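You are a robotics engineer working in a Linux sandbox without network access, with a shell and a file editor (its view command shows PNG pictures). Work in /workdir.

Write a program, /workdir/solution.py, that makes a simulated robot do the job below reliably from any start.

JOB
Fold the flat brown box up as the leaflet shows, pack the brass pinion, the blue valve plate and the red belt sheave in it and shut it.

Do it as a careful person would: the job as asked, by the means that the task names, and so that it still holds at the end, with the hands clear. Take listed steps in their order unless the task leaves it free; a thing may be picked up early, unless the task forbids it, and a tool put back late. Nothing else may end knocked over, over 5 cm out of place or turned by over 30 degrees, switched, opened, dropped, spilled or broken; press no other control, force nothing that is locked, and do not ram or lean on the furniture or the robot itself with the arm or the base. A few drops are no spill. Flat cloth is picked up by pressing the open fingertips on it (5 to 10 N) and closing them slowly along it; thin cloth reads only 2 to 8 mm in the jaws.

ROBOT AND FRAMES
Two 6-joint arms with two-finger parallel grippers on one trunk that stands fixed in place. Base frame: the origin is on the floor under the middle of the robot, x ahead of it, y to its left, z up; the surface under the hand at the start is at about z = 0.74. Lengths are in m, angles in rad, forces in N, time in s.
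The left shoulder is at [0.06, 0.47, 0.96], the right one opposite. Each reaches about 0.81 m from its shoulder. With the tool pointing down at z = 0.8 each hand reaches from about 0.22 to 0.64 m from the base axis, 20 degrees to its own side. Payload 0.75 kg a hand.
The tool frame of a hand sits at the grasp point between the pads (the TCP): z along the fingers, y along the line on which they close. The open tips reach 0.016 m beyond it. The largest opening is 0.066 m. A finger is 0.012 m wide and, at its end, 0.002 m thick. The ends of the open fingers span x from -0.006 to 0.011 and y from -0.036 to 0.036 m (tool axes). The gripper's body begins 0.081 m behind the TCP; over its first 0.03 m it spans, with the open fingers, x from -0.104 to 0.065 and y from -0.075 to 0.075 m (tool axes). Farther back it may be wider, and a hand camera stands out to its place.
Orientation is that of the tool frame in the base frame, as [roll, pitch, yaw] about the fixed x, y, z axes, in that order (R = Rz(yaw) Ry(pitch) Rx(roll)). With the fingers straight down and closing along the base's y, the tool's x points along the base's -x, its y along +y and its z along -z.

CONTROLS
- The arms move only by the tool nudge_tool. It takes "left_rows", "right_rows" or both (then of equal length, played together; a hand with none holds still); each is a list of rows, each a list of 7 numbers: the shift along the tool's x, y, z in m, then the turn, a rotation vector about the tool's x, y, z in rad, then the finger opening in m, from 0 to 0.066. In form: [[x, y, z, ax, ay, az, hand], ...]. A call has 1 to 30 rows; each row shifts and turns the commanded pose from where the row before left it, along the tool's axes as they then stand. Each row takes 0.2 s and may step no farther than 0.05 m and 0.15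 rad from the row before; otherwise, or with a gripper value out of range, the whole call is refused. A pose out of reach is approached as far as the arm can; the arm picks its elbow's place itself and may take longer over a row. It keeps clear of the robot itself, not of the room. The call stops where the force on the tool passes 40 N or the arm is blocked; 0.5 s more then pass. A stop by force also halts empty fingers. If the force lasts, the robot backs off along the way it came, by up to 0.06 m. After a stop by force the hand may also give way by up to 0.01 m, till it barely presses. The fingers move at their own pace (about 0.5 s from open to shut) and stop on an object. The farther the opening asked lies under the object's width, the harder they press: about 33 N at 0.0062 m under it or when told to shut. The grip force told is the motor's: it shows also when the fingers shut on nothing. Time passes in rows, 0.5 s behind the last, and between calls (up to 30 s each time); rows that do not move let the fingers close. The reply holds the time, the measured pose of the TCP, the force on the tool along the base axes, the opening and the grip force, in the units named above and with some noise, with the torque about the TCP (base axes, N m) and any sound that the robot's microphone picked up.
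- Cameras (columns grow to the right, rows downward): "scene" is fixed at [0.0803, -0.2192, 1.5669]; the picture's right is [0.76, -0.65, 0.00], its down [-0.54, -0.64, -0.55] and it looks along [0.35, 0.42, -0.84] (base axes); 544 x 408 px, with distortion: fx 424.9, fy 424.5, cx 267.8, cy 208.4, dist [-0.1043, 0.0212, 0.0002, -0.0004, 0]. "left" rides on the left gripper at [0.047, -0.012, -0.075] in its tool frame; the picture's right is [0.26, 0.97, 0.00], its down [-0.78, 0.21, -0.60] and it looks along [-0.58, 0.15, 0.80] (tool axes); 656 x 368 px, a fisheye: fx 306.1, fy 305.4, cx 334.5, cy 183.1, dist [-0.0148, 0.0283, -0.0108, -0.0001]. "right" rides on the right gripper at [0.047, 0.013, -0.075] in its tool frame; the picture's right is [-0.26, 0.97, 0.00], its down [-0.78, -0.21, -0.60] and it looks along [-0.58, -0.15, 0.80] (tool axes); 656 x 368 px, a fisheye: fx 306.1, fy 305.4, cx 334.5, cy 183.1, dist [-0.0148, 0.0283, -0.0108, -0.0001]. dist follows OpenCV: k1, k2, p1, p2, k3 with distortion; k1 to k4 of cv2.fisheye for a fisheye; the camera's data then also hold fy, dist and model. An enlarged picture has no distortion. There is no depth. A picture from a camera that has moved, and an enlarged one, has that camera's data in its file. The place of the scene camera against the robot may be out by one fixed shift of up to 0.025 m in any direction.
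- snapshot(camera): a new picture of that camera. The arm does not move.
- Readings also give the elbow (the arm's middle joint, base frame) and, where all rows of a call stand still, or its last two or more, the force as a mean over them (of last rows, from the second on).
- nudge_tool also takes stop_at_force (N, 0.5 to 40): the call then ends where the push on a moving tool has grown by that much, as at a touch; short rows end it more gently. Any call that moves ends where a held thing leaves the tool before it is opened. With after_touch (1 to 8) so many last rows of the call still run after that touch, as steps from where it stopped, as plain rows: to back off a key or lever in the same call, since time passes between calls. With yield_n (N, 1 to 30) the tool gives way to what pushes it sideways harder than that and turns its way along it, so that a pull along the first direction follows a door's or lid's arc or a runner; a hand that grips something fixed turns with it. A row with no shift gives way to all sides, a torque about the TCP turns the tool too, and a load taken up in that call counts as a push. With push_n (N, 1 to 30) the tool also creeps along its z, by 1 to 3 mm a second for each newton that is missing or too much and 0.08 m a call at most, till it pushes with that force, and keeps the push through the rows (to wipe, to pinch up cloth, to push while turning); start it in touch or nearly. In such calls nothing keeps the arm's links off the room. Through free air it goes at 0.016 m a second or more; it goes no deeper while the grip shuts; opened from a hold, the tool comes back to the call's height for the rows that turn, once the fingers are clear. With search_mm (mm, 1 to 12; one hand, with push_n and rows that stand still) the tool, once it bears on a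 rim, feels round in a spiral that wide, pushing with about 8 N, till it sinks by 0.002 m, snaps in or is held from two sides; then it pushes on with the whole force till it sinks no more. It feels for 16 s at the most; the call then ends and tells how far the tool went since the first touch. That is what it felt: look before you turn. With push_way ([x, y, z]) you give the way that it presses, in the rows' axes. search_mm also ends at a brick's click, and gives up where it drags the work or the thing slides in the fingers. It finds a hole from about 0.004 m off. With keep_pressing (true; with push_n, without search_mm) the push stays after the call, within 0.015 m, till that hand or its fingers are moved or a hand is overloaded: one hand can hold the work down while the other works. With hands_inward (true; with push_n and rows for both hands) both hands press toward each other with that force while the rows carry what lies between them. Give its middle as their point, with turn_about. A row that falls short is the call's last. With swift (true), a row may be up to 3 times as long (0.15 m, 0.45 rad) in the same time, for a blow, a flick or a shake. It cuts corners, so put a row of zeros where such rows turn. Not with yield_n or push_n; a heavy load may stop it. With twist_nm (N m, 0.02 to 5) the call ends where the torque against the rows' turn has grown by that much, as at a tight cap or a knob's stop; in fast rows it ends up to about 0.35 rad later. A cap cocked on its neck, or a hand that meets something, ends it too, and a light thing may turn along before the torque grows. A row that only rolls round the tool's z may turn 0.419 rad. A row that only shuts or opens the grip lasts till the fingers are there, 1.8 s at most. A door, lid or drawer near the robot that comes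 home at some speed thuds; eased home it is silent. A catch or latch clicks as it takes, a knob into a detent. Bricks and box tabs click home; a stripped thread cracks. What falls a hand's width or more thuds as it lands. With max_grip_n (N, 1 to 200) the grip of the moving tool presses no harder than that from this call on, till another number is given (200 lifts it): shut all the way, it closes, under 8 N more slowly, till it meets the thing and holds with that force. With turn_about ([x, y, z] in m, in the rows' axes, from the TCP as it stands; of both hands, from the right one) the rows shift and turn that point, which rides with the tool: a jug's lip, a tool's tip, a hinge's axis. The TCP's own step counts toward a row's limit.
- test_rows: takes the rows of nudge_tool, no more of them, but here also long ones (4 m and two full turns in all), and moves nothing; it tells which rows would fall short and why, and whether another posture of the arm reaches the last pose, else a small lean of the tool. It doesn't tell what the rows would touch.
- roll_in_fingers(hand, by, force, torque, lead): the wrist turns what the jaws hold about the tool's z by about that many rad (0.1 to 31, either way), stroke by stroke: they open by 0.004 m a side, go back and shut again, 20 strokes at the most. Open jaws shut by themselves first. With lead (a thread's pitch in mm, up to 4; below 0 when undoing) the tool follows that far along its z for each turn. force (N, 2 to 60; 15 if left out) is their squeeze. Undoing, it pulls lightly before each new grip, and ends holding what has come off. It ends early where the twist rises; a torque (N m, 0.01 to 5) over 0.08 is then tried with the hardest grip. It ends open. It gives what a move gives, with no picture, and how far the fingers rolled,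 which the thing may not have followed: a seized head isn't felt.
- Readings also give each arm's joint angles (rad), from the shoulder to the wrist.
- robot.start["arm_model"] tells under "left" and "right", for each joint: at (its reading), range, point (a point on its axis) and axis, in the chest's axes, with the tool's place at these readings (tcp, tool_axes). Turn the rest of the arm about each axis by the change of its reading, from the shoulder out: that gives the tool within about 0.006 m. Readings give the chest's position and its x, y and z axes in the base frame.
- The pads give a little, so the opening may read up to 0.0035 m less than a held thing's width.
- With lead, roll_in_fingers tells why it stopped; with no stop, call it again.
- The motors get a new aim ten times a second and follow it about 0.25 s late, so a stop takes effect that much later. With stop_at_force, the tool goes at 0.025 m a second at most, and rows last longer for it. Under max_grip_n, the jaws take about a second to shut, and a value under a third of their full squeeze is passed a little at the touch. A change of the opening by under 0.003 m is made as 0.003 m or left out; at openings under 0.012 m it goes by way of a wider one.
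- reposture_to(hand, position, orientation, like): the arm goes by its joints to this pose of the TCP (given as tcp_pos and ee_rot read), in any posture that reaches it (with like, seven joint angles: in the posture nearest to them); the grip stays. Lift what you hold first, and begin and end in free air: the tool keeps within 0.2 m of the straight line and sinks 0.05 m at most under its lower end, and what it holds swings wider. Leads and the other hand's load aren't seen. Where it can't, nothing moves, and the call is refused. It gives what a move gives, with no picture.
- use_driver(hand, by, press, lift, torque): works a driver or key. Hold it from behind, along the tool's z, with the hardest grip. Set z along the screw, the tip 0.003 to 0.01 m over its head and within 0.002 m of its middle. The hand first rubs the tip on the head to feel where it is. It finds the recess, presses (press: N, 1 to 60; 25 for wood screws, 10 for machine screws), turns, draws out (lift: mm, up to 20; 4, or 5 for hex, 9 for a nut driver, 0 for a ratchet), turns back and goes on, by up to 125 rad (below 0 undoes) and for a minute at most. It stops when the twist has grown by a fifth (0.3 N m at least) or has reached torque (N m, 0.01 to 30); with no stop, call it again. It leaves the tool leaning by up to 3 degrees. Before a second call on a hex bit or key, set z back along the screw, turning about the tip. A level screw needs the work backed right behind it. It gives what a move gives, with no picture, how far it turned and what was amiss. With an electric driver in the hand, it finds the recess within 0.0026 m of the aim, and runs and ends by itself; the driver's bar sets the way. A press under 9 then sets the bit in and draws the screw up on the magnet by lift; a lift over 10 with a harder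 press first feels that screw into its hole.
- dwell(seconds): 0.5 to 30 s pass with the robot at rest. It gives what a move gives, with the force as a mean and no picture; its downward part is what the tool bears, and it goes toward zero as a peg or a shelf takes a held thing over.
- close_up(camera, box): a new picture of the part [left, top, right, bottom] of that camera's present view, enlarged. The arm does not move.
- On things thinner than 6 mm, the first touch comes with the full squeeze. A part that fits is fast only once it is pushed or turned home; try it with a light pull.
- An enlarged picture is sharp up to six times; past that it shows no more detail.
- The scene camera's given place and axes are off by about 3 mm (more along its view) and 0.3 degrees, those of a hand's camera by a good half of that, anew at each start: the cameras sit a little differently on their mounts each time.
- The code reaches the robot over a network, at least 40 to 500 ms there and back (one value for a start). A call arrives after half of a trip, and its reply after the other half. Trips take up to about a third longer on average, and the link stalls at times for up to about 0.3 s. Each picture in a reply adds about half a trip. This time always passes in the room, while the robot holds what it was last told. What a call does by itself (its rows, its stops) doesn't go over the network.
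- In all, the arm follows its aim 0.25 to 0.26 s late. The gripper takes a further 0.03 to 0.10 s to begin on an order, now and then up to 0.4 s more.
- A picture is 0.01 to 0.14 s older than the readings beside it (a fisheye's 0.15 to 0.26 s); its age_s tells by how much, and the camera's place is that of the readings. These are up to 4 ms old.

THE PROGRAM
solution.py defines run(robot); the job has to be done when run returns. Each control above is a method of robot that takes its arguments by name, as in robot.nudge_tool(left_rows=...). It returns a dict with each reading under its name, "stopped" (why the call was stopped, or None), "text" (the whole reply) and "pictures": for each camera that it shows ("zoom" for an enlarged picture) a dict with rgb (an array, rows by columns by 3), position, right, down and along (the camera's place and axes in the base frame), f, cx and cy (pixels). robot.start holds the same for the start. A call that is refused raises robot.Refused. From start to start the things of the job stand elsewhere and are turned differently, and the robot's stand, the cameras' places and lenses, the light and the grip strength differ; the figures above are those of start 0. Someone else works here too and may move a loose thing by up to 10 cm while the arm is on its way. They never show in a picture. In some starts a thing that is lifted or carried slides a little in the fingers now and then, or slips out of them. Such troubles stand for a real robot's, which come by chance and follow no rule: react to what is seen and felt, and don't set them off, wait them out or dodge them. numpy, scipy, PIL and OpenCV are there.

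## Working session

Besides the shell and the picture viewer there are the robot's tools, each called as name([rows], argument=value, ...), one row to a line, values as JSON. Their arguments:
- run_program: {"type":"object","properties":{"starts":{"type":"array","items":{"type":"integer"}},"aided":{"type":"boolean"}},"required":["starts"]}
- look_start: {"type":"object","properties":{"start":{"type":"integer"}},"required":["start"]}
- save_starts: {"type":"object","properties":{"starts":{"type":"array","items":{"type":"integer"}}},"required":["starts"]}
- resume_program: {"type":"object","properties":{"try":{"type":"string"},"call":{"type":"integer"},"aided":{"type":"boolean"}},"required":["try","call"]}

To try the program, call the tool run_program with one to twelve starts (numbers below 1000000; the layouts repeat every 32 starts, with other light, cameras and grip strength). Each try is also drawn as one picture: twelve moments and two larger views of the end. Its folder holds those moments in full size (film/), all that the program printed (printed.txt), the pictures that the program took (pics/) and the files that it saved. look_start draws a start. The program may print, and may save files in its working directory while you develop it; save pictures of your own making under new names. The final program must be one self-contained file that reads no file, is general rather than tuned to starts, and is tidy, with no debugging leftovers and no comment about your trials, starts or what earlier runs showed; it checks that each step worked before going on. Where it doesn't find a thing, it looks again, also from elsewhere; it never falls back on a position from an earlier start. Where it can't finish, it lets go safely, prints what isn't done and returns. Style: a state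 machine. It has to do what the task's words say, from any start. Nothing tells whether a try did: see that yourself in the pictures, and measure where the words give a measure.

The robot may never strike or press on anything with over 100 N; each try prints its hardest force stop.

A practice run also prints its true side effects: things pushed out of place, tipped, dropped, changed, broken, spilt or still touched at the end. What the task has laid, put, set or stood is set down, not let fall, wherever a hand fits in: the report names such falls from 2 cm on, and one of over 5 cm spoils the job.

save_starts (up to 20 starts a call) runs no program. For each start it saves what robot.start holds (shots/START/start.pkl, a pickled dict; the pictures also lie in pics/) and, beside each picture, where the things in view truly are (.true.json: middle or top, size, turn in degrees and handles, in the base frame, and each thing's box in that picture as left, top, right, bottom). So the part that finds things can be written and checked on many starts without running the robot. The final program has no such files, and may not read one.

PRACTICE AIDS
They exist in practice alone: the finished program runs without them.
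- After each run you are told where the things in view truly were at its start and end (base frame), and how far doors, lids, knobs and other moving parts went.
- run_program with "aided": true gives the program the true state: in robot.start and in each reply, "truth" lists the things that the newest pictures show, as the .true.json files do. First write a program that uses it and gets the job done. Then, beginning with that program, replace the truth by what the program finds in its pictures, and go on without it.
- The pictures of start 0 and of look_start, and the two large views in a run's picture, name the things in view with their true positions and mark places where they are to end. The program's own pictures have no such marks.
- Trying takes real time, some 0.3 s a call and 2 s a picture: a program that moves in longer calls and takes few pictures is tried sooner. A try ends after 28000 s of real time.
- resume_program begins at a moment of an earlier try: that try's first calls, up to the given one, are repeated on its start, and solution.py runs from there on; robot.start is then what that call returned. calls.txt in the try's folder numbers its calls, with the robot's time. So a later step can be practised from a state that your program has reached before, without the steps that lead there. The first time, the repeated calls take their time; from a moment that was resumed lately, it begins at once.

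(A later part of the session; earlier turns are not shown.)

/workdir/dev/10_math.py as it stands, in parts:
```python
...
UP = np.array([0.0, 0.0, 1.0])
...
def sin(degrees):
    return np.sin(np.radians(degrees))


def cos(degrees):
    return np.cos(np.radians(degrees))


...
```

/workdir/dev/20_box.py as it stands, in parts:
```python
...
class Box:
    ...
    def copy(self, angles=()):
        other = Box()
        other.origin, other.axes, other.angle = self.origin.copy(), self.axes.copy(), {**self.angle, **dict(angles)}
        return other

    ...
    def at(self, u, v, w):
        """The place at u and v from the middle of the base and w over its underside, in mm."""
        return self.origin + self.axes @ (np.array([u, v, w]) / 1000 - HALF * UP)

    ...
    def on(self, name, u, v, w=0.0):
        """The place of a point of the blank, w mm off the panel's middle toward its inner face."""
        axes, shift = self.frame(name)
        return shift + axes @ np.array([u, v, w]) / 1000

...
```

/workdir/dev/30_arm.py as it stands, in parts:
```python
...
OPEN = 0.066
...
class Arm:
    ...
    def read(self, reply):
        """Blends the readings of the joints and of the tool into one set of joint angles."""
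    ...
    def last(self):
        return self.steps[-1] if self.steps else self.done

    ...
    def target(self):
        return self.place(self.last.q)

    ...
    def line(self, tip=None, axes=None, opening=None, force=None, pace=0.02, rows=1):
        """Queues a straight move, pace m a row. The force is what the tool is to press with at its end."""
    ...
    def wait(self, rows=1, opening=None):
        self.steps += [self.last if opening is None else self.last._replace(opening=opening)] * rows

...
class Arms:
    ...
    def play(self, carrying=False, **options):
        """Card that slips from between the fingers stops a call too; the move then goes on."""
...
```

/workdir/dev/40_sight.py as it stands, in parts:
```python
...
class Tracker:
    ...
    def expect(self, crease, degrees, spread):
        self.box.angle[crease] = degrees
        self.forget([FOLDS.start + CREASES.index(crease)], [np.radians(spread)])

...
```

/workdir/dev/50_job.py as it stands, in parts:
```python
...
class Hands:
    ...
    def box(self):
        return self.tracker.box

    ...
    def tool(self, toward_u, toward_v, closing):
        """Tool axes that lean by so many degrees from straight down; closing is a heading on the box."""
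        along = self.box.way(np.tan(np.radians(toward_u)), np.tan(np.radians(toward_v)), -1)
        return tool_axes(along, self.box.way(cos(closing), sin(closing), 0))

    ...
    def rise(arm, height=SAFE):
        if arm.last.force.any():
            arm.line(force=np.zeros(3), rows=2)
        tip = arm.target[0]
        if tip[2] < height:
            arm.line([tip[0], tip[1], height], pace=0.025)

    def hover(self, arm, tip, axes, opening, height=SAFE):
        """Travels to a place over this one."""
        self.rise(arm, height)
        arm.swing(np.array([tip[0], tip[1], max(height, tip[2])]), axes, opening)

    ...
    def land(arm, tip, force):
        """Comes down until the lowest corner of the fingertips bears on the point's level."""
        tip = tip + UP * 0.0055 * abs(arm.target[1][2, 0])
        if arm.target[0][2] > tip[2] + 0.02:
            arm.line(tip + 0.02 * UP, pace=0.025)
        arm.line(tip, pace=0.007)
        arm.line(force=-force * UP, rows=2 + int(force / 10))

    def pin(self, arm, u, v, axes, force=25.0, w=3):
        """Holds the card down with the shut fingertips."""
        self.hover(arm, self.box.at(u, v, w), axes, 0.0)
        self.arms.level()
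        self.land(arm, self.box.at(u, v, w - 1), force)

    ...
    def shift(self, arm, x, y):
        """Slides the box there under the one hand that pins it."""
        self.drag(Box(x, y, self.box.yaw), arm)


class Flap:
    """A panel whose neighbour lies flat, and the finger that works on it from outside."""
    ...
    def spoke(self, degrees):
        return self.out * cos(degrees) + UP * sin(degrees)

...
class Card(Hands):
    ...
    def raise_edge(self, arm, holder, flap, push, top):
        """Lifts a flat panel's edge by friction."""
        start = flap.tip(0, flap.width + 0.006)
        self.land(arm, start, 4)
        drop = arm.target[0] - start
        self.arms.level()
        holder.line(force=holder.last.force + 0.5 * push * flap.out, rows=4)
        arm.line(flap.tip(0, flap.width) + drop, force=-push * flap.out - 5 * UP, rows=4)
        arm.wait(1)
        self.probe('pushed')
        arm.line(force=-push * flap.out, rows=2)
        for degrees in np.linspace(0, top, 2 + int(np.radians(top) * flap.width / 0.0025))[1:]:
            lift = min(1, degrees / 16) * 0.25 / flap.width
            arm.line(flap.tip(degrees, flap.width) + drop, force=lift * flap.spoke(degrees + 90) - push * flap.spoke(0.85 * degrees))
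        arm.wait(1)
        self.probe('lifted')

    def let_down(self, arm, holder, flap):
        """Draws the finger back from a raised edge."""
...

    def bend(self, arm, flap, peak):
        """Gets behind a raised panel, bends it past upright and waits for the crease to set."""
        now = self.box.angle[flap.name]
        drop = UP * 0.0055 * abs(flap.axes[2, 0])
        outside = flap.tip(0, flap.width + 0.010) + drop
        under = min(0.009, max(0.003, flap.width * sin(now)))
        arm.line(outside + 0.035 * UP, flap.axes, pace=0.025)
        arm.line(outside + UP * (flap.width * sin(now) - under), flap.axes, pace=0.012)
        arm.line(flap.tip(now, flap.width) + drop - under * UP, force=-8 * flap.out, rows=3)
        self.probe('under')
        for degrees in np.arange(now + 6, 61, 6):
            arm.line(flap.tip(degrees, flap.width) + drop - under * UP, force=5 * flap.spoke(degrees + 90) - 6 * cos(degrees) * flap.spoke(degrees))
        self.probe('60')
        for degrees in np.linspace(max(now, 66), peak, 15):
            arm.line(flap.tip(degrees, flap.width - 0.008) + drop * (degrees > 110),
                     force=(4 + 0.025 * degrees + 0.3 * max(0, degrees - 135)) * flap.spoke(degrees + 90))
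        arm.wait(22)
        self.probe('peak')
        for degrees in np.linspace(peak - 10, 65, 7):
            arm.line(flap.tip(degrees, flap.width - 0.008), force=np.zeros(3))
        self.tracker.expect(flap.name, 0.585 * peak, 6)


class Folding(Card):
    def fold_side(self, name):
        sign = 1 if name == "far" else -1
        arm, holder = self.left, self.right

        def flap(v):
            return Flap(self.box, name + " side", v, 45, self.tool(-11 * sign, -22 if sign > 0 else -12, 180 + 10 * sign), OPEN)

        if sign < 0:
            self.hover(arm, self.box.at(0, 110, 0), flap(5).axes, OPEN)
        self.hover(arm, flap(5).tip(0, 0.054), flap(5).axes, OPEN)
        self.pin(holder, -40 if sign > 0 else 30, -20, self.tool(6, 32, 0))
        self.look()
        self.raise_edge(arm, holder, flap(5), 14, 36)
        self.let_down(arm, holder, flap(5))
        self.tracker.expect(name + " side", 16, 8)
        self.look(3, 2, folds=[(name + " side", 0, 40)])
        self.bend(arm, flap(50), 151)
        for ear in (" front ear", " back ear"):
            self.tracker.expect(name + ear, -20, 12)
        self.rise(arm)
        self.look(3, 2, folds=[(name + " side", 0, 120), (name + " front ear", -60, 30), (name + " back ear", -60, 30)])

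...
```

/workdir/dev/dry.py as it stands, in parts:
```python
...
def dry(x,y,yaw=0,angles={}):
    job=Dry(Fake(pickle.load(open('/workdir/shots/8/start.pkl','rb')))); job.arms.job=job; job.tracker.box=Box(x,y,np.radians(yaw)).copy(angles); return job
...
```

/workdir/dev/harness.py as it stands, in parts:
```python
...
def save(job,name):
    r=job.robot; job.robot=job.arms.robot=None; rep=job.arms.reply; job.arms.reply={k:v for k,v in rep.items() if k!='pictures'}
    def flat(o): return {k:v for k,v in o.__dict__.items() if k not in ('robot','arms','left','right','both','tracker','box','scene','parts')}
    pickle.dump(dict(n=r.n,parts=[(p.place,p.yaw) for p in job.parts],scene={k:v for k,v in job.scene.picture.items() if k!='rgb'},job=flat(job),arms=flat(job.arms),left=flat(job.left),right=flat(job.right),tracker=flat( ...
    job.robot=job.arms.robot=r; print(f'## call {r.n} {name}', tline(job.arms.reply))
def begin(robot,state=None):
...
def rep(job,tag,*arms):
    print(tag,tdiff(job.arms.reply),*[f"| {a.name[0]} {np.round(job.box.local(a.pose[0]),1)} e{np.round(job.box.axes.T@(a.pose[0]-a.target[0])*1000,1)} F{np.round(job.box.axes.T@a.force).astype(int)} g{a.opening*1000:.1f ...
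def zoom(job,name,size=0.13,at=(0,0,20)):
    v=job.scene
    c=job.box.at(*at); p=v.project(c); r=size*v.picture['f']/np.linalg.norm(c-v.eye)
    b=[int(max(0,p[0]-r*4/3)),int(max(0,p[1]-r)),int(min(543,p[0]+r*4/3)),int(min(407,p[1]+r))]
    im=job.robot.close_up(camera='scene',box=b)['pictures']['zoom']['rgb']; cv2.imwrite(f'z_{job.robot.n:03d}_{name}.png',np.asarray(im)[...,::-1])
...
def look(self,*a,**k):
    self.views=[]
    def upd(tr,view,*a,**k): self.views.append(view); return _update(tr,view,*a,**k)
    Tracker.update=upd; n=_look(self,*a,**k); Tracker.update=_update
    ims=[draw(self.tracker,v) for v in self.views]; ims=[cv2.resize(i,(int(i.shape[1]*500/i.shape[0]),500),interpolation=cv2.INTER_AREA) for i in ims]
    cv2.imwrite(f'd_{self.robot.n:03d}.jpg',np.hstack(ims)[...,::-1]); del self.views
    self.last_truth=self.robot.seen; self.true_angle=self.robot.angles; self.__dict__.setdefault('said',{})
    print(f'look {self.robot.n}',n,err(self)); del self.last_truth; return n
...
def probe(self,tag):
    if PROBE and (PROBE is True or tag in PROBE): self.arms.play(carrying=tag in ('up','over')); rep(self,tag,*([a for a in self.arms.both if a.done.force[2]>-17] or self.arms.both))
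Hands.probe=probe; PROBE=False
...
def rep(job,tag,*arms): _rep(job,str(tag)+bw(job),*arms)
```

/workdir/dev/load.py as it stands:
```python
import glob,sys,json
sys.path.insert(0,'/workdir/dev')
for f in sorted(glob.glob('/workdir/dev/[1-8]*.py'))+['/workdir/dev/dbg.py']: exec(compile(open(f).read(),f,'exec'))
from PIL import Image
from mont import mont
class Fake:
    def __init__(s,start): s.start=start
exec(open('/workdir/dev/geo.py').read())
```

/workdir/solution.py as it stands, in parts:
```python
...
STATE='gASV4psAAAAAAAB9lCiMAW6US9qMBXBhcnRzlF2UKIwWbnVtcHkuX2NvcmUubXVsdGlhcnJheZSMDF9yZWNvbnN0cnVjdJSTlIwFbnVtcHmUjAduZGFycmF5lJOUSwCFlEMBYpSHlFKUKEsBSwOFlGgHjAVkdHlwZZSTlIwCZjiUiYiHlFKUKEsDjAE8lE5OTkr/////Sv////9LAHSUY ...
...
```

```bash
cd /workdir; cat >> dev/70_lid.py <<'E'

    def lay_lid(self, arm, u, v):
        """Presses the raised lid down on the table and holds it there."""
        axes = self.tool(8, 20, 0)
        angles = {crease: self.box.angle[crease] for crease in ("back wall", "lid")}
        path = [self.box.copy({crease: angle * share for crease, angle in angles.items()}).on("lid", u, v, 3)
                for share in np.linspace(1.3, 0, 14)]
        self.hover(arm, path[0], axes, 0.0)
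        for tip in path:
            arm.line(tip)
        self.probe('laid')
        self.land(arm, self.box.at(u, v, 2), 25)
        for crease in angles:
            self.tracker.expect(crease, 0, 2)
E
dev/mk runs/060_start8/state_230_six.pkl <<'E'
PROBE=True
def run(robot):
    j=begin(robot,STATE)
    j.hover(j.left,j.box.at(0,250,200),j.tool(0,-15,180),OPEN,0.95)
    j.shift(j.right,0.385,-0.13); j.rise(j.right,0.87); j.look(5,3); save(j,'shifted')
    j.lay_lid(j.right,0,185); j.look(8,3); rep(j,'pinned',j.right); zoom(j,'laid',0.2,(0,80,50)); save(j,'laid')
E
```

```text
(no output)
```

resume_program(try="060_start8", call=230, aided=true)

```text
start 8: the program ran to its end; ended at 467 s after 11 calls; force stops 0; side effects: sb box lid is still touched; picture: runs/061_start8/film.png
truly, at the start (base frame, m): flat brown box middle [0.468, 0.15, 0.741], turned 29.0 degrees; brass pinion middle [0.416, -0.27, 0.749], turned 176.0 degrees; flat brown box inside top [0.467, 0.151, 0.743], turned 29.0 degrees; blue valve plate middle [0.653, -0.144, 0.749], turned 161.0 degrees; red belt sheave middle [0.4, -0.167, 0.749], turned -12.0 degrees; flat brown box left front ear middle [0.418, 0.005, 0.741], turned to -0.0 degrees (shut 90.0, open 0.0); flat brown box left side middle [0.368, 0.094, 0.741], turned to 0.0 degrees (shut 90.0, open 0.0); flat brown box left back ear middle [0.32, 0.18, 0.741], turned to 0.0 degrees (shut 90.0, open 0.0); flat brown box back wall middle [0.419, 0.236, 0.741], turned to -0.0 degrees (shut 90.0, open 0.0); flat brown box inner wall middle [0.542, 0.018, 0.741], turned to 0.0 degrees (shut 90.0, open 0.0); flat brown box left lid wing middle [0.281, 0.27, 0.741], turned to 0.0 degrees (shut 90.0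, open 0.0); flat brown box wall top middle [0.529, 0.041, 0.741], turned to -0.0 degrees (shut 90.0, open 0.0); flat brown box front wall middle [0.517, 0.063, 0.741], turned to -0.0 degrees (shut 90.0, open 0.0); flat brown box lid middle [0.373, 0.318, 0.741], turned to 0.0 degrees (shut 90.0, open 0.0); flat brown box right side middle [0.567, 0.206, 0.741], turned to 0.0 degrees (shut 90.0, open 0.0); flat brown box right back ear middle [0.519, 0.292, 0.741], turned to 0.0 degrees (shut 90.0, open 0.0)
truly, at the end (base frame, m): flat brown box middle [0.383, -0.129, 0.741], turned 0.0 degrees; brass pinion middle [0.35, -0.158, 0.752], turned -126.0 degrees; red belt sheave middle [0.355, -0.101, 0.752], turned 38.0 degrees; flat brown box lid middle [0.382, 0.064, 0.741], turned to 0.0 degrees (shut 90.0, open 0.0); flat brown box back wall middle [0.382, -0.03, 0.741], turned to -0.0 degrees (shut 90.0, open 0.0); flat brown box right lid wing middle [0.486, 0.068, 0.741], turned to 0.1 degrees (shut 90.0, open 0.0); flat brown box lid flap middle [0.381, 0.154, 0.742], turned to 1.2 degrees (shut 90.0, open 0.0); flat brown box left lid wing middle [0.277, 0.067, 0.742], turned to 0.1 degrees (shut 90.0, open 0.0); flat brown box right back ear middle [0.448, -0.053, 0.764], turned to 84.4 degrees (shut 90.0, open 0.0); flat brown box left back ear middle [0.316, -0.055, 0.764], turned to 86.6 degrees (shut 90.0, open 0.0); flat brown box right side middle [0.474, -0.128, 0.764], turned to 90.4 degrees (shut 90.0, open 0.0); flat brown box left side middle [0.291, -0.13, 0.764], turned to 89.1 degrees (shut 90.0, open 0.0); flat brown box inner wall middle [0.383, -0.199, 0.766], turned to 100.0 degrees (shut 90.0, open 0.0); flat brown box wall top middle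 [0.383, -0.203, 0.787], turned to 78.9 degrees (shut 90.0, open 0.0); flat brown box front wall middle [0.383, -0.206, 0.764], turned to 89.5 degrees (shut 90.0, open 0.0); flat brown box right front ear middle [0.446, -0.202, 0.764], turned to 89.6 degrees (shut 90.0, open 0.0)
truly, parts that move: flat brown box left front ear turns from 90 (shut) to 0 (open) degrees: -0 at the start, -0 to 89.6 on the way, 89.6 at the end; flat brown box left side turns from 90 (shut) to 0 (open) degrees: 0 at the start, 0 to 89.1 on the way, 89.1 at the end; flat brown box left back ear turns from 90 (shut) to 0 (open) degrees: 0 at the start, 0 to 86.6 on the way, 86.6 at the end; flat brown box back wall turns from 90 (shut) to 0 (open) degrees: -0 at the start, -0 to 74.7 on the way, -0 at the end; flat brown box inner wall turns from 90 (shut) to 0 (open) degrees: 0 at the start, 0 to 100 on the way, 100 at the end; flat brown box left lid wing turns from 90 (shut) to 0 (open) degrees: 0 at the start, 0 to 0.1 on the way, 0.1 at the end; flat brown box wall top turns from 90 (shut) to 0 (open) degrees: -0 at the start, -0 to 78.9 on the way, 78.9 at the end; flat brown box front wall turns from 90 (shut) to 0 (open) degrees: -0 at the start, -0 to 89.5 on the way, 89.5 at the end
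look 235 [343, 0, 86] t=456 d[3 2] dy0.3 @[0.383, -0.129]0 nS=89/87 fBE=85/85 nBE=87/88 BW=30/32 L=19/20
## call 235 shifted t=456 [0.383, -0.129, 0.741] y0.0 t0 fS=90 nS=89 nFE=90 fBE=85 nBE=87 FW=90 WT=79 IW=100 BW=30 L=19 FL=1
laid t=463 fS=90 nS=89 fBE=84 nBE=87 WT=79 IW=100 FL=1 @=[0.383, -0.129]0 | l [  4.8 352.6 211.2] e[1.8 1.8 0.7] F[-4  4 -2] g65.5/0 | r [  2.3 183.4   5. ] e[ 2.3 -1.6  0.5] F[ -6 -10   3] g0.0/16 
look 240 [424, 92, 105] t=464 d[2 1] dy0.4 @[0.383, -0.129]0 fBE=84/85 nBE=87/89 WT=79/75 L=0/1
pinned t=464  | r [  5.  185.9   3.7] e[ 3.  -0.7  0.2] F[ 8 13 22] g0.0/16 
## call 241 laid t=464 [0.383, -0.129, 0.741] y0.0 t0 fS=90 nS=89 fBE=84 nBE=87 WT=79 IW=100 FL=1
```

```bash
cd /workdir; cat >> dev/70_lid.py <<'E'

    def fold_up(self, name, width, axes, lift_at, bend_at, peak, push=14):
        arm, holder = self.left, self.right
        flap = Flap(self.box, name, lift_at, width, axes, OPEN)
        self.raise_edge(arm, holder, flap, push, 38)
        self.let_down(arm, holder, flap)
        self.tracker.expect(name, 16, 8)
        self.look(3, 2, folds=[(name, 0, 40)])
        self.bend(arm, Flap(self.box, name, bend_at, width, axes, 0.03), peak)
        self.rise(arm)
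        self.look(3, 2, folds=[(name, 0, 120)])

    def fold_wing(self, sign):
        name = "far wing" if sign > 0 else "near wing"
        axes = self.tool(-11 * sign, -20 if sign > 0 else -14, 180 + 10 * sign)
        self.hover(self.left, Flap(self.box, name, 185, 38.5, axes, OPEN).tip(0, 0.048), axes, OPEN)
        self.look()
        self.fold_up(name, 38.5, axes, 185, 220, 153)

    def fold_flap(self):
        axes = self.tool(8, -18, 100)
        self.hover(self.left, Flap(self.box, "flap", -10, 37, axes, OPEN).tip(0, 0.046), axes, OPEN)
        self.look()
        self.fold_up("flap", 37, axes, -10, 40, 172, 16)
E
python3 - <<'E'
s=open('/workdir/dev/50_job.py').read()
s=s.replace("arm.line(outside + 0.035 * UP, flap.axes, pace=0.025)","arm.line(outside + 0.035 * UP, flap.axes, flap.opening, pace=0.025)")
open('/workdir/dev/50_job.py','w').write(s)
E
cat > /tmp/a.py <<'E'
exec(open('/workdir/dev/dry.py').read())
TRAY={'far side':90,'near side':90,'far front ear':90,'near front ear':90,'far back ear':85,'near back ear':85,'front wall':90,'wall top':79,'inner wall':100}
j=dry(0.385,-0.13,0,TRAY)
j.hover(j.left,j.box.at(0,300,0),j.tool(0,-15,180),OPEN); j.lay_lid(j.right,0,145); j.look()
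j.fold_wing(1); j.fold_wing(-1)
j.hover(j.left,j.box.at(0,300,0),j.tool(0,-15,180),OPEN); j.lay_lid(j.right,-25,185); j.look()
j.fold_flap()
E
python3 /tmp/a.py | cut -c1-190
```

```text
                             n= 36 gap=69@10 l: body 147 table@14 q3 1.20 q5 0.76 dq 0.08 x 0.32..0.45 q456 [-0.3  0.8 -2. ] | r: body 30 nS@31 q3 1.34 q5 0.60 dq 0.13 x 0.30..0.45 q456 [0.2
fold_wing                    n=  8 gap=37@7 l: body 132 table@7 q3 0.77 q5 0.76 dq 0.19 x 0.32..0.56 q456 [-0.4  1.3 -2.3] | r: body 30 nS@0 q3 1.36 q5 0.60 dq 0.00 x 0.30..0.45 q456 [0.2 0.
fold_up/fold_wing            n= 31 gap=25@25 l: body 61 table@8 q3 0.78 q5 1.17 dq 0.08 x 0.41..0.59 q456 [-0.4  1.3 -2.2] | r: body 30 nS@0 q3 1.36 q5 0.60 dq 0.00 x 0.30..0.45 q456 [0.2 0.
fold_up/fold_wing            n= 61 gap=36@29 l: body 59 table@4 q3 0.82 q5 0.99 dq 0.05 x 0.37..0.60 q456 [-0.4  1.2 -2.2] | r: body 30 nS@0 q3 1.36 q5 0.60 dq 0.00 x 0.30..0.45 q456 [0.2 0.
fold_wing                    n=  6 gap=2@3 l: body 119 fW@0 q3 1.24 q5 0.60 dq 0.15 x 0.21..0.51 q456 [ 0.1  0.6 -2.6] | r: body 30 nS@0 q3 1.36 q5 0.60 dq 0.00 x 0.30..0.45 q456 [0.2 0.6 2.
fold_up/fold_wing            n= 31 gap=0@16 l: body 76 table@8 q3 1.82 q5 0.42 dq 0.04 x 0.18..0.36 q456 [ 0.1  0.5 -2.6] | r: body 30 nS@0 q3 1.36 q5 0.60 dq 0.00 x 0.30..0.45 q456 [0.2 0.6
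fold_up/fold_wing            n= 61 gap=6@29 l: body 66 nW@7 q3 1.87 q5 0.32 dq 0.08 x 0.17..0.40 q456 [ 0.1  0.6 -2.5] | r: body 30 nS@0 q3 1.36 q5 0.60 dq 0.00 x 0.30..0.45 q456 [0.2 0.6 2.
                             n= 31 gap=45@8 l: body 128 nW@0 q3 1.85 q5 0.61 dq 0.13 x 0.25..0.45 q456 [-0.3  0.8 -2. ] | r: body 21 nBE@26 q3 1.22 q5 0.60 dq 0.07 x 0.27..0.45 q456 [0.1 0.6
fold_flap                    n= 14 gap=29@13 l: body 130 nW@13 q3 1.85 q5 0.56 dq 0.11 x 0.31..0.45 q456 [-0.3  0.6 -0.7] | r: body 21 nBE@0 q3 1.24 q5 0.65 dq 0.00 x 0.27..0.42 q456 [0.1 0.
fold_up/fold_flap            n= 29 gap=7@23 l: body 62 nW@10 q3 1.90 q5 0.39 dq 0.06 x 0.30..0.48 q456 [-0.3  0.5 -0.6] | r: body 21 nBE@0 q3 1.24 q5 0.65 dq 0.00 x 0.27..0.42 q456 [0.1 0.6 
fold_up/fold_flap            n= 61 gap=3@26 l: body 44 FL@29 q3 1.61 q5 0.46 dq 0.07 x 0.32..0.53 q456 [-0.3  0.7 -0.6] | r: body 21 nBE@0 q3 1.24 q5 0.65 dq 0.00 x 0.27..0.42 q456 [0.1 0.6 
```

```bash
cd /workdir; cat > /tmp/a.py <<'E'
exec(open('/workdir/dev/dry.py').read())
TRAY={'far side':90,'near side':90,'far front ear':90,'near front ear':90,'far back ear':85,'near back ear':85,'front wall':90,'wall top':79,'inner wall':100}
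def wing(j,sign,lv,a,b):
    name = "far wing" if sign > 0 else "near wing"
    axes = j.tool(-11 * sign, lv, 180 + 10 * sign)
    if sign<0: j.hover(j.left,j.box.at(0,280,0),axes,OPEN)
    j.hover(j.left, Flap(j.box, name, a, 38.5, axes, OPEN).tip(0, 0.048), axes, OPEN); j.look()
    j.fold_up(name, 38.5, axes, a, b, 153)
j=dry(0.41,-0.10,0,TRAY)
def lay(u,v,ax):
    j.hover(j.left,j.box.at(0,320,0),j.tool(0,-25,180),OPEN); j.pin(j.right,u,v,ax); j.look()
lay(0,140,j.tool(0,26,0))
wing(j,1,-28,195,222); wing(j,-1,-26,195,222)
lay(-25,178,j.tool(0,27,0))
axes = j.tool(8, -18, 100)
j.hover(j.left, Flap(j.box, "flap", 5, 37, axes, OPEN).tip(0, 0.046), axes, OPEN); j.look()
f=Flap(j.box,'flap',5,37,axes,OPEN); j.raise_edge(j.left,j.right,f,16,38); j.let_down(j.left,j.right,f); j.box.angle['flap']=16; j.look()
j.bend(j.left,Flap(j.box,'flap',40,37,j.tool(0,-26,90),0.024),172); j.rise(j.left); j.look()
E
python3 /tmp/a.py | cut -c14-190
```

```text
                n= 26 gap=104@6 l: body 122 table@15 q3 1.21 q5 0.73 dq 0.06 x 0.34..0.47 q456 [-0.6  0.7 -1.5] | r: body 34 nBE@21 q3 1.11 q5 0.75 dq 0.11 x 0.33..0.49 q456 [0.
                n=  7 gap=48@6 l: body 111 table@6 q3 0.96 q5 0.82 dq 0.17 x 0.37..0.60 q456 [-0.5  1.2 -2. ] | r: body 34 nBE@0 q3 1.12 q5 0.75 dq 0.00 x 0.34..0.49 q456 [0.4 0
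                n= 31 gap=38@25 l: body 41 table@5 q3 0.96 q5 1.08 dq 0.07 x 0.43..0.61 q456 [-0.6  1.2 -2. ] | r: body 34 nBE@0 q3 1.12 q5 0.75 dq 0.00 x 0.34..0.49 q456 [0.4 0
                n= 61 gap=53@29 l: body 39 table@4 q3 0.95 q5 0.95 dq 0.05 x 0.39..0.63 q456 [-0.6  1.2 -1.9] | r: body 34 nBE@0 q3 1.12 q5 0.75 dq 0.00 x 0.34..0.49 q456 [0.4 0
                n= 10 gap=44@8 l: body 113 table@0 q3 1.40 q5 0.31 dq 0.22 x 0.22..0.55 q456 [-0.4  0.3 -2. ] | r: body 34 nBE@0 q3 1.12 q5 0.75 dq 0.00 x 0.34..0.49 q456 [0.4 0
                n= 31 gap=33@25 l: body 46 table@5 q3 2.05 q5 0.15 dq 0.15 x 0.21..0.39 q456 [-0.6  0.2 -1.8] | r: body 34 nBE@0 q3 1.12 q5 0.75 dq 0.00 x 0.34..0.49 q456 [0.4 0
                n= 61 gap=46@29 l: body 44 table@4 q3 2.03 q5 0.13 dq 0.26 x 0.19..0.43 q456 [-0.5  0.3 -1.8] | r: body 34 nBE@0 q3 1.12 q5 0.75 dq 0.00 x 0.34..0.49 q456 [0.4 0
                n= 19 gap=79@0 l: body 118 table@0 q3 1.95 q5 0.43 dq 0.11 x 0.28..0.47 q456 [-0.6  0.7 -1.5] | r: body 22 nBE@14 q3 1.02 q5 0.75 dq 0.05 x 0.31..0.49 q456 [0.4 
                n= 13 gap=48@12 l: body 123 table@0 q3 1.87 q5 0.62 dq 0.09 x 0.34..0.48 q456 [-0.3  0.6 -0.5] | r: body 22 nBE@0 q3 1.03 q5 0.75 dq 0.00 x 0.31..0.46 q456 [0.4 
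                n= 29 gap=26@23 l: body 66 nW@10 q3 1.85 q5 0.45 dq 0.06 x 0.34..0.52 q456 [-0.4  0.5 -0.4] | r: body 22 nBE@0 q3 1.03 q5 0.75 dq 0.00 x 0.31..0.46 q456 [0.4 0.8
                n= 62 gap=18@30 l: body 51 FL@30 q3 1.59 q5 0.57 dq 0.16 x 0.35..0.57 q456 [-0.6  0.8 -0.1] | r: body 22 nBE@0 q3 1.03 q5 0.75 dq 0.00 x 0.31..0.46 q456 [0.4 0.8
```

```bash
cd /workdir; python3 - <<'E'
s=open('dev/70_lid.py').read()
s=s[:s.index("    def fold_up(")]
s=s.replace("axes = self.tool(8, 20, 0)","axes = self.tool(0, 26, 0)")
s+='''    def lift_panel(self, name, width, axes, along, push=14):
        arm, holder = self.left, self.right
        flap = Flap(self.box, name, along, width, axes, OPEN)
        self.raise_edge(arm, holder, flap, push, 38)
        self.let_down(arm, holder, flap)
        self.tracker.expect(name, 16, 8)
        self.look(3, 2, folds=[(name, 0, 40)])

    def fold_wing(self, sign):
        name = "far wing" if sign > 0 else "near wing"
        axes = self.tool(-11 * sign, -28 if sign > 0 else -22, 180 + 10 * sign)
        if sign < 0:
            self.hover(self.left, self.box.at(0, 280, 0), axes, OPEN)
        self.hover(self.left, Flap(self.box, name, 195, 38.5, axes, OPEN).tip(0, 0.048), axes, OPEN)
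        self.look()
        self.lift_panel(name, 38.5, axes, 195)
        self.bend(self.left, Flap(self.box, name, 222, 38.5, axes, 0.03), 153)
        self.rise(self.left)
        self.look(3, 2, folds=[(name, 0, 120)])

    def fold_flap(self):
        axes = self.tool(8, -18, 100)
        self.hover(self.left, Flap(self.box, "flap", 5, 37, axes, OPEN).tip(0, 0.046), axes, OPEN)
        self.look()
        self.lift_panel("flap", 37, axes, 5, 16)
        self.bend(self.left, Flap(self.box, "flap", 40, 37, self.tool(0, -26, 90), 0.024), 172)
        self.rise(self.left)
        self.look(3, 2, folds=[("flap", 0, 120)])
'''
open('dev/70_lid.py','w').write(s)
E
dev/mk runs/061_start8/state_241_laid.pkl <<'E'
PROBE=['lifted','peak','60']; SCAN=False
def run(robot):
    j=begin(robot,STATE)
    j.rise(j.right); j.look(3,2,folds=[('back wall',0,40),('lid',-10,30)])
    j.lay_lid(j.right,0,140); j.shift(j.right,0.41,-0.13)
    j.fold_wing(1); j.fold_wing(-1); save(j,'wings')
    j.hover(j.left,j.box.at(0,330,0),j.tool(8,-18,100),OPEN); j.rise(j.right); j.look(3,2,folds=[('back wall',0,40),('lid',-10,30)])
    j.lay_lid(j.right,-25,178)
    j.fold_flap(); zoom(j,'seven',0.2,(0,80,50)); save(j,'seven')
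E
```

```text
(no output)
```

resume_program(try="061_start8", call=241, aided=true)

```text
start 8: the program ran to its end; ended at 584 s after 59 calls; force stops 0; side effects: sb box lid is still touched; picture: runs/062_start8/film.png
truly, at the start (base frame, m): flat brown box middle [0.468, 0.15, 0.741], turned 29.0 degrees; brass pinion middle [0.416, -0.27, 0.749], turned 176.0 degrees; flat brown box inside top [0.467, 0.151, 0.743], turned 29.0 degrees; blue valve plate middle [0.653, -0.144, 0.749], turned 161.0 degrees; red belt sheave middle [0.4, -0.167, 0.749], turned -12.0 degrees; flat brown box left front ear middle [0.418, 0.005, 0.741], turned to -0.0 degrees (shut 90.0, open 0.0); flat brown box left side middle [0.368, 0.094, 0.741], turned to 0.0 degrees (shut 90.0, open 0.0); flat brown box left back ear middle [0.32, 0.18, 0.741], turned to 0.0 degrees (shut 90.0, open 0.0); flat brown box back wall middle [0.419, 0.236, 0.741], turned to -0.0 degrees (shut 90.0, open 0.0); flat brown box inner wall middle [0.542, 0.018, 0.741], turned to 0.0 degrees (shut 90.0, open 0.0); flat brown box left lid wing middle [0.281, 0.27, 0.741], turned to 0.0 degrees (shut 90.0, open 0.0); flat brown box wall top middle [0.529, 0.041, 0.741], turned to -0.0 degrees (shut 90.0, open 0.0); flat brown box front wall middle [0.517, 0.063, 0.741], turned to -0.0 degrees (shut 90.0, open 0.0); flat brown box lid middle [0.373, 0.318, 0.741], turned to 0.0 degrees (shut 90.0, open 0.0); flat brown box right side middle [0.567, 0.206, 0.741], turned to 0.0 degrees (shut 90.0, open 0.0); flat brown box right back ear middle [0.519, 0.292, 0.741], turned to 0.0 degrees (shut 90.0, open 0.0)
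truly, at the end (base frame, m): flat brown box middle [0.394, -0.128, 0.742], turned -2.0 degrees; brass pinion middle [0.36, -0.156, 0.752], turned -128.0 degrees; blue valve plate middle [0.43, -0.139, 0.752], turned -92.0 degrees; red belt sheave middle [0.368, -0.099, 0.752], turned 35.0 degrees; flat brown box lid middle [0.401, 0.065, 0.741], turned to 0.0 degrees (shut 90.0, open 0.0); flat brown box left lid wing middle [0.316, 0.071, 0.758], turned to 97.1 degrees (shut 90.0, open 0.0); flat brown box back wall middle [0.398, -0.029, 0.741], turned to -0.0 degrees (shut 90.0, open 0.0); flat brown box lid flap middle [0.403, 0.133, 0.759], turned to 101.6 degrees (shut 90.0, open 0.0); flat brown box left back ear middle [0.331, -0.051, 0.764], turned to 86.5 degrees (shut 90.0, open 0.0); flat brown box right lid wing middle [0.495, 0.065, 0.757], turned to 66.3 degrees (shut 90.0, open 0.0); flat brown box right back ear middle [0.463, -0.055, 0.764], turned to 84.4 degrees (shut 90.0, open 0.0); flat brown box left side middle [0.303, -0.125, 0.764], turned to 89.1 degrees (shut 90.0, open 0.0); flat brown box right side middle [0.486, -0.131, 0.764], turned to 90.4 degrees (shut 90.0, open 0.0); flat brown box inner wall middle [0.392, -0.198, 0.766], turned to 100.0 degrees (shut 90.0, open 0.0); flat brown box wall top middle [0.392, -0.202, 0.787], turned to 78.9 degrees (shut 90.0, open 0.0); flat brown box left front ear middle [0.329, -0.199, 0.764], turned to 89.6 degrees (shut 90.0, open 0.0)
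truly, parts that move: flat brown box left front ear turns from 90 (shut) to 0 (open) degrees: -0 at the start, -0 to 89.6 on the way, 89.6 at the end; flat brown box left side turns from 90 (shut) to 0 (open) degrees: 0 at the start, 0 to 89.1 on the way, 89.1 at the end; flat brown box left back ear turns from 90 (shut) to 0 (open) degrees: 0 at the start, 0 to 86.6 on the way, 86.5 at the end; flat brown box back wall turns from 90 (shut) to 0 (open) degrees: -0 at the start, -0.1 to 30.5 on the way, -0 at the end; flat brown box inner wall turns from 90 (shut) to 0 (open) degrees: 0 at the start, 0 to 100 on the way, 100 at the end; flat brown box left lid wing turns from 90 (shut) to 0 (open) degrees: 0 at the start, 0 to 165.8 on the way, 97.1 at the end; flat brown box wall top turns from 90 (shut) to 0 (open) degrees: -0 at the start, -0 to 78.9 on the way, 78.9 at the end; flat brown box front wall turns from 90 (shut) to 0 (open) degrees: -0 at the start, -0 to 89.5 on the way, 89.5 at the end
look 245 [354, 76, 66] t=469 d[1 1] dy0.4 @[0.383, -0.129]0 fFE=0/85 nFE=0/81 BW=5/4 L=5/5
look 251 [262, 149, 96] t=482 d[2 0] dy0.8 @[0.395, -0.127]-2 fFE=90/85 nFE=90/81 nBE=86/89 L=0/1
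lifted t=490 fS=90 nS=89 fBE=84 nBE=86 FW=90 WT=79 IW=100 fW=43 FL=1 @=[0.395, -0.127]-1 | l [ 82.3 192.4  34.7] e[-3.   0.3  0.9] F[22 -2  2] g66.0/1 
look 256 [262, 123, 92] t=492 d[2 1] dy0.2 @[0.395, -0.127]-1 fW=18/17
60 t=498 fW=64 | l [ 87.1 218.   26.7] e[-5.4 -2.7 -3.9] F[16 -6 -4] g30.5/2 
peak t=507 fW=152 | l [ 25.7 217.1   8.2] e[-19.2  -3.7 -14.2] F[ 5  0 10] g28.8/0 
look 263 [234, 98, 88] t=510 d[2 1] dy0.2 @[0.395, -0.127]-1 fW=66/67
look 267 [295, 125, 90] t=515 d[2 0] dy0.1 @[0.395, -0.127]-1 fW=66/68
lifted t=523 fFE=90 fW=66 nW=48 @=[0.395, -0.128]-2 | l [-46.6 201.6  49.9] e[38.7  9.5 16.5] F[-2  2  0] g65.5/0 
look 272 [301, 114, 73] t=524 d[2 1] dy0.4 @[0.395, -0.128]-2 BW=-0/-1 L=0/2 nW=39/39
60 t=529 nW=69 | l [-85.3 221.5  30.7] e[8.6 0.6 1.6] F[-4 -2 -7] g30.0/1 
peak t=538 nW=166 | l [-41.1 227.4  15.5] e[ 3.8  6.5 -6.4] F[-6  3  5] g29.7/1 
look 279 [263, 127, 78] t=541 d[2 1] dy0.4 @[0.395, -0.128]-2 nW=97/99
## call 279 wings t=541 [0.395, -0.128, 0.741] y-2.0 t0 fS=90 nS=89 fBE=84 nBE=86 WT=79 IW=100 fW=66 nW=97 FL=1
look 283 [274, 149, 69] t=546 d[1 1] dy0.3 @[0.395, -0.128]-2 BW=4/2 L=5/7 nW=97/98
look 287 [333, 139, 56] t=554 d[1 1] dy0.3 @[0.395, -0.128]-2
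lifted t=562 nW=97 FL=47 @=[0.394, -0.128]-2 | l [ -5.5 224.9  52.1] e[-15.1 -39.2  17.9] F[-2  2  0] g65.5/0 
look 292 [353, 128, 55] t=564 d[2 2] dy0.2 @[0.394, -0.128]-2 WT=79/74 FL=40/40
60 t=569 FL=67 | l [ 35.4 264.7  29.7] e[ -4.6 -10.5   1.4] F[-2  2 -7] g24.5/2 
peak t=578 FL=172 | l [ 33.8 224.8  11.7] e[-6.3 -0.9 -0.6] F[ 1  3 25] g22.7/0 | r [-23.8 177.9   4.1] e[ 1.5  0.3 -0.5] F[ 1  4 21] g0.0/16 
look 299 [321, 197, 55] t=581 d[2 1] dy0.3 @[0.394, -0.128]-2 WT=79/73 IW=100/101 FL=102/93
## call 300 seven t=581 [0.394, -0.128, 0.742] y-2.0 t0 fS=90 nS=89 fFE=90 fBE=84 nBE=86 WT=79 IW=100 fW=66 nW=97 FL=102
```

```bash
cd /workdir; python3 - <<'E'
s=open('dev/50_job.py').read()
a=s.index("    def bend(self"); b=s.index("class Folding")
s=s[:a]+'''    def bend(self, arm, flap, peak, moment):
        """Gets behind a raised panel, bends it past upright and waits for the crease to set."""
        now, radius = self.box.angle[flap.name], flap.width - 0.011
        drop = UP * 0.0055 * abs(flap.axes[2, 0])
        under = min(0.009, max(0.003, flap.width * sin(now)))
        outside = flap.tip(now, flap.width) + drop - under * UP + (0.010 + 0.01 * (now > 45)) * flap.out
        arm.line(outside + (under + 0.02) * UP, flap.axes, flap.opening, pace=0.025)
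        arm.line(outside, pace=0.012)
        arm.line(flap.tip(now, flap.width) + drop - under * UP, force=-6 * flap.out * (now < 30), rows=3)
        self.probe('under')
        for degrees in np.arange(now + 6, 61, 6):
            push = 0.6 * moment / flap.width * flap.spoke(degrees + 90) - 5 * cos(1.5 * degrees) * flap.spoke(degrees)
            arm.line(flap.tip(degrees, flap.width) + drop - under * UP, force=push)
        self.probe('60')
        for degrees in np.linspace(max(now, 66), peak, 15):
            push = np.interp(degrees, (66, 160), (0.55, 1)) * moment / radius
            arm.line(flap.tip(degrees, radius) + drop * np.interp(degrees, (90, 130), (0, 1)), force=push * flap.spoke(degrees + 90))
            if 100 < degrees < 107: self.probe('100')
        for _ in range(3):
            arm.wait(2)
            self.arms.play()
            short = -arm.miss @ flap.spoke(peak + 90)
            self.probe(f'short {short*1000:.1f}')
            if short < 0.001:
                break
            arm.line(force=arm.last.force + min(4, 1 + 600 * short) * flap.spoke(peak + 90), rows=2)
        arm.wait(16)
        self.probe('peak')
        arm.line(force=np.zeros(3), rows=3)
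        arm.line(arm.target[0] * (1, 1, 0) + (flap.crease[2] + flap.width + 0.012) * UP + 0.012 * flap.out, pace=0.008)
        self.tracker.expect(flap.name, 0.585 * peak, 6)


'''+s[b:]
s=s.replace("self.bend(arm, flap(50), 151)","self.bend(arm, flap(50), 151, 0.3)")
s=s.replace("""            arm.line(flap.tip(degrees, flap.width) + drop, force=lift * flap.spoke(degrees + 90) - push * flap.spoke(0.85 * degrees))""","""            press = np.interp(degrees, (8, 34), (push, 6))
            arm.line(flap.tip(degrees, flap.width) + drop, force=lift * flap.spoke(degrees + 90) - press * flap.spoke(0.85 * degrees))""")
s=s.replace("lift = min(1, degrees / 16) * 0.25 / flap.width","lift = min(1, degrees / 16) * min(5.0, 0.25 / flap.width)")
open('dev/50_job.py','w').write(s)
s=open('dev/70_lid.py').read()
s=s.replace("0.03), 153)","0.03), 157, 0.22)").replace("0.024), 172)","0.024), 172, 0.3)")
open('dev/70_lid.py','w').write(s)
s=open('dev/harness.py').read()
s=s.replace("(PROBE is True or tag in PROBE)","(PROBE is True or str(tag).split()[0] in map(str,PROBE))")
open('dev/harness.py','w').write(s)
E
dev/mk runs/061_start8/state_241_laid.pkl <<'E'
PROBE=['lifted','peak','60','100','short']; SCAN=False
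def run(robot):
    j=begin(robot,STATE)
    j.rise(j.right); j.look(3,2,folds=[('back wall',0,40),('lid',-10,30)])
    j.lay_lid(j.right,0,140); j.shift(j.right,0.42,-0.13)
    j.fold_wing(1); j.fold_wing(-1); save(j,'wings')
    j.hover(j.left,j.box.at(0,330,0),j.tool(8,-18,100),OPEN); j.rise(j.right); j.look(3,2,folds=[('back wall',0,40),('lid',-10,30)])
    j.lay_lid(j.right,-25,178)
    j.fold_flap(); save(j,'seven')
    j.shift(j.right,0.39,0.0); j.hover(j.left,j.box.at(0,330,0),j.tool(8,-18,100),OPEN); j.rise(j.right); j.look(8,3,folds=[('back wall',0,40),('lid',-10,30)]); save(j,'free')
E
```

```text
(no output)
```

resume_program(try="061_start8", call=241, aided=true)

```text
start 8: the program crashed; ended at 586 s after 61 calls; force stops 0; side effects: sb box lid is still touched; picture: runs/063_start8/film.png
truly, at the start (base frame, m): flat brown box middle [0.468, 0.15, 0.741], turned 29.0 degrees; brass pinion middle [0.416, -0.27, 0.749], turned 176.0 degrees; flat brown box inside top [0.467, 0.151, 0.743], turned 29.0 degrees; blue valve plate middle [0.653, -0.144, 0.749], turned 161.0 degrees; red belt sheave middle [0.4, -0.167, 0.749], turned -12.0 degrees; flat brown box left front ear middle [0.418, 0.005, 0.741], turned to -0.0 degrees (shut 90.0, open 0.0); flat brown box left side middle [0.368, 0.094, 0.741], turned to 0.0 degrees (shut 90.0, open 0.0); flat brown box left back ear middle [0.32, 0.18, 0.741], turned to 0.0 degrees (shut 90.0, open 0.0); flat brown box back wall middle [0.419, 0.236, 0.741], turned to -0.0 degrees (shut 90.0, open 0.0); flat brown box inner wall middle [0.542, 0.018, 0.741], turned to 0.0 degrees (shut 90.0, open 0.0); flat brown box left lid wing middle [0.281, 0.27, 0.741], turned to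 0.0 degrees (shut 90.0, open 0.0); flat brown box wall top middle [0.529, 0.041, 0.741], turned to -0.0 degrees (shut 90.0, open 0.0); flat brown box front wall middle [0.517, 0.063, 0.741], turned to -0.0 degrees (shut 90.0, open 0.0); flat brown box lid middle [0.373, 0.318, 0.741], turned to 0.0 degrees (shut 90.0, open 0.0); flat brown box right side middle [0.567, 0.206, 0.741], turned to 0.0 degrees (shut 90.0, open 0.0); flat brown box right back ear middle [0.519, 0.292, 0.741], turned to 0.0 degrees (shut 90.0, open 0.0)
truly, at the end (base frame, m): flat brown box middle [0.402, -0.127, 0.742], turned -2.0 degrees; brass pinion middle [0.367, -0.154, 0.752], turned -128.0 degrees; blue valve plate middle [0.437, -0.137, 0.752], turned -92.0 degrees; red belt sheave middle [0.376, -0.098, 0.752], turned 35.0 degrees; flat brown box lid middle [0.407, 0.067, 0.741], turned to 0.0 degrees (shut 90.0, open 0.0); flat brown box back wall middle [0.405, -0.027, 0.741], turned to -0.0 degrees (shut 90.0, open 0.0); flat brown box lid flap middle [0.409, 0.134, 0.759], turned to 101.1 degrees (shut 90.0, open 0.0); flat brown box left lid wing middle [0.303, 0.072, 0.742], turned to 1.7 degrees (shut 90.0, open 0.0); flat brown box right lid wing middle [0.491, 0.067, 0.758], turned to 100.1 degrees (shut 90.0, open 0.0); flat brown box left back ear middle [0.338, -0.05, 0.764], turned to 86.5 degrees (shut 90.0, open 0.0); flat brown box right back ear middle [0.47, -0.053, 0.764], turned to 84.4 degrees (shut 90.0, open 0.0); flat brown box left side middle [0.31, -0.124, 0.764], turned to 89.1 degrees (shut 90.0, open 0.0); flat brown box right side middle [0.493, -0.129, 0.764], turned to 90.4 degrees (shut 90.0, open 0.0); flat brown box inner wall middle [0.4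, -0.196, 0.766], turned to 100.0 degrees (shut 90.0, open 0.0); flat brown box wall top middle [0.4, -0.2, 0.787], turned to 78.9 degrees (shut 90.0, open 0.0); flat brown box left front ear middle [0.337, -0.198, 0.764], turned to 89.6 degrees (shut 90.0, open 0.0)
truly, parts that move: flat brown box left front ear turns from 90 (shut) to 0 (open) degrees: -0 at the start, -0 to 89.6 on the way, 89.6 at the end; flat brown box left side turns from 90 (shut) to 0 (open) degrees: 0 at the start, 0 to 89.1 on the way, 89.1 at the end; flat brown box left back ear turns from 90 (shut) to 0 (open) degrees: 0 at the start, 0 to 86.6 on the way, 86.5 at the end; flat brown box back wall turns from 90 (shut) to 0 (open) degrees: -0 at the start, -0.1 to 4.5 on the way, -0 at the end; flat brown box inner wall turns from 90 (shut) to 0 (open) degrees: 0 at the start, 0 to 100 on the way, 100 at the end; flat brown box left lid wing turns from 90 (shut) to 0 (open) degrees: 0 at the start, 0 to 1.7 on the way, 1.7 at the end; flat brown box wall top turns from 90 (shut) to 0 (open) degrees: -0 at the start, -0 to 78.9 on the way, 78.9 at the end; flat brown box front wall turns from 90 (shut) to 0 (open) degrees: -0 at the start, -0 to 89.5 on the way, 89.5 at the end
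] F[-1  0 -5] g29.5/0 
100 t=534  | l [-51.7 224.2  37.1] e[14.1  3.5  4.6] F[-5  4  2] g29.5/0 
short -5.0 t=536  | l [-43.  225.3  15. ] e[ 3.7  4.5 -3.9] F[-5  4  3] g29.5/0 
peak t=540  | l [-43.  225.3  15. ] e[ 3.7  4.5 -3.9] F[-4  3  4] g29.5/0 
look 281 [312, 90, 81] t=543 d[2 1] dy0.6 @[0.402, -0.126]-2
## call 281 wings t=543 [0.402, -0.126, 0.741] y-2.0 t0 fS=90 nS=89 fBE=84 nBE=86 FW=90 WT=79 IW=100 fW=100 nW=2 FL=1
look 285 [229, 140, 77] t=549 d[2 0] dy0.4 @[0.402, -0.126]-2 BW=4/3 L=5/5 nW=2/1
look 289 [280, 143, 88] t=557 d[1 1] dy0.5 @[0.402, -0.126]-2 L=0/1
lifted t=564 FL=41 | l [ 10.1 262.8  34.9] e[ 0.6 -1.4  0.7] F[-2 10 -3] g66.0/1 
look 294 [301, 126, 88] t=566 d[2 2] dy0.5 @[0.402, -0.127]-2 FL=17/15
60 t=572 FL=53 @=[0.402, -0.127]-2 | l [ 36.4 270.9  24.2] e[-3.5 -4.6 -3.9] F[  1   2 -10] g24.8/2 
100 t=574 FL=120 | l [ 35.2 239.9  33.3] e[-4.8 -9.5  0.9] F[-6  9  4] g24.5/1 
short -0.2 t=577 FL=172 | l [ 33.2 226.5  11.9] e[-6.8 -2.1  0. ] F[-11   8  18] g23.0/0 
peak t=581  | l [ 33.2 226.5  11.9] e[-6.8 -2.1 -0. ] F[-11   8  19] g23.0/0 
look 302 [261, 199, 89] t=584 d[1 2] dy0.4 @[0.402, -0.127]-2 WT=79/73 IW=100/101 FL=101/93(5)
## call 302 seven t=584 [0.402, -0.127, 0.742] y-2.0 t0 fS=90 nS=89 fFE=90 fBE=84 nBE=86 WT=79 IW=100 fW=100 nW=2 FL=101
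Traceback (most recent call last):
  File "solution.py", line 1487, in run
    j.shift(j.right,0.39,0.0); j.hover(j.left,j.box.at(0,330,0),j.tool(8,-18,100),OPEN); j.rise(j.right); j.look(8,3,folds=[('back wall',0,40),('lid',-10,30)]); save(j,'free')
    ~~~~~~~^^^^^^^^^^^^^^^^^^
  File "solution.py", line 867, in shift
    self.drag(Box(x, y, self.box.yaw), arm)
    ~~~~~~~~~^^^^^^^^^^^^^^^^^^^^^^^^^^^^^^
  File "solution.py", line 857, in drag
    arm.line(tip, self.upright(arm, tip, -90 * arm.side) if len(arms) > 1 else None, pace=0.03)
    ~~~~~~~~^^^^^^^^^^^^^^^^^^^^^^^^^^^^^^^^^^^^^^^^^^^^^^^^^^^^^^^^^^^^^^^^^^^^^^^^^^^^^^^^^^^
  File "solution.py", line 302, in line
    q = self.solve(start + (tip - start) * share, was @ rotation(turn * share), self.last.q)
  File "solution.py", line 255, in solve
    raise OutOfReach(f"the {self.name} arm meets a joint limit at {np.round(tip, 3)}")
<run_path>.OutOfReach: the right arm meets a joint limit at [0.375 0.136 0.745]
```

```bash
cd /workdir; dev/out 170 | head -22
```

```text
look 245 [345, 77, 64] t=469 d[1 1] dy0.4 @[0.383, -0.129]0 nFE=0/81 BW=4/4 L=5/5
look 251 [255, 149, 94] t=482 d[3 1] dy-0.0 @[0.4, -0.128]-2 nFE=90/81 nBE=86/89 L=0/1
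lifted t=490 fS=90 nS=89 fBE=84 nBE=86 FW=90 WT=79 IW=100 fW=2 FL=1 @=[0.401, -0.127]-2 | l [ 59.1 174.6  26.2] e[-26.1 -17.   -7.5] F[ 5 -3 -4] g65.5/0 
look 256 [292, 135, 93] t=492 d[1 1] dy0.3 @[0.401, -0.127]-2 fW=2/1
60 t=498 fW=53 @=[0.403, -0.126]-1 | l [ 94.5 223.8  34.2] e[ 3.   3.3 -3. ] F[16 -7 -6] g30.5/2 
100 t=500 fW=107 | l [ 64.7 221.3  32.9] e[-1.   0.7  0.2] F[13 -4  0] g30.2/2 
short -8.0 t=503 fW=171 | l [ 42.3 222.3  12.6] e[-4.4  1.7 -6.8] F[ 3 -1  5] g29.7/0 
peak t=507 fW=172 | l [ 42.  222.6  12.3] e[-4.8  2.  -7.1] F[ 4 -2  4] g29.7/0 
look 264 [209, 141, 81] t=510 d[2 1] dy0.3 @[0.403, -0.126]-1 fW=100/100
look 268 [295, 124, 84] t=515 d[2 1] dy0.3 @[0.403, -0.126]-1
lifted t=524 fFE=90 fW=100 nW=2 @=[0.402, -0.126]-1 | l [-60.2 196.6  41.2] e[25.   4.5  7.9] F[-1 -2 -4] g65.5/0 
look 273 [322, 111, 83] t=525 d[2 1] dy-0.0 @[0.402, -0.126]-1 nW=2/0
60 t=531 @=[0.402, -0.126]-2 | l [-83.3 218.3  42.4] e[ 8.7 -2.4  6. ] F[-1  0 -5] g29.5/0 
100 t=534  | l [-51.7 224.2  37.1] e[14.1  3.5  4.6] F[-5  4  2] g29.5/0 
short -5.0 t=536  | l [-43.  225.3  15. ] e[ 3.7  4.5 -3.9] F[-5  4  3] g29.5/0 
peak t=540  | l [-43.  225.3  15. ] e[ 3.7  4.5 -3.9] F[-4  3  4] g29.5/0 
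look 281 [312, 90, 81] t=543 d[2 1] dy0.6 @[0.402, -0.126]-2
## call 281 wings t=543 [0.402, -0.126, 0.741] y-2.0 t0 fS=90 nS=89 fBE=84 nBE=86 FW=90 WT=79 IW=100 fW=100 nW=2 FL=1
look 285 [229, 140, 77] t=549 d[2 0] dy0.4 @[0.402, -0.126]-2 BW=4/3 L=5/5 nW=2/1
look 289 [280, 143, 88] t=557 d[1 1] dy0.5 @[0.402, -0.126]-2 L=0/1
lifted t=564 FL=41 | l [ 10.1 262.8  34.9] e[ 0.6 -1.4  0.7] F[-2 10 -3] g66.0/1 
look 294 [301, 126, 88] t=566 d[2 2] dy0.5 @[0.402, -0.127]-2 FL=17/15
```

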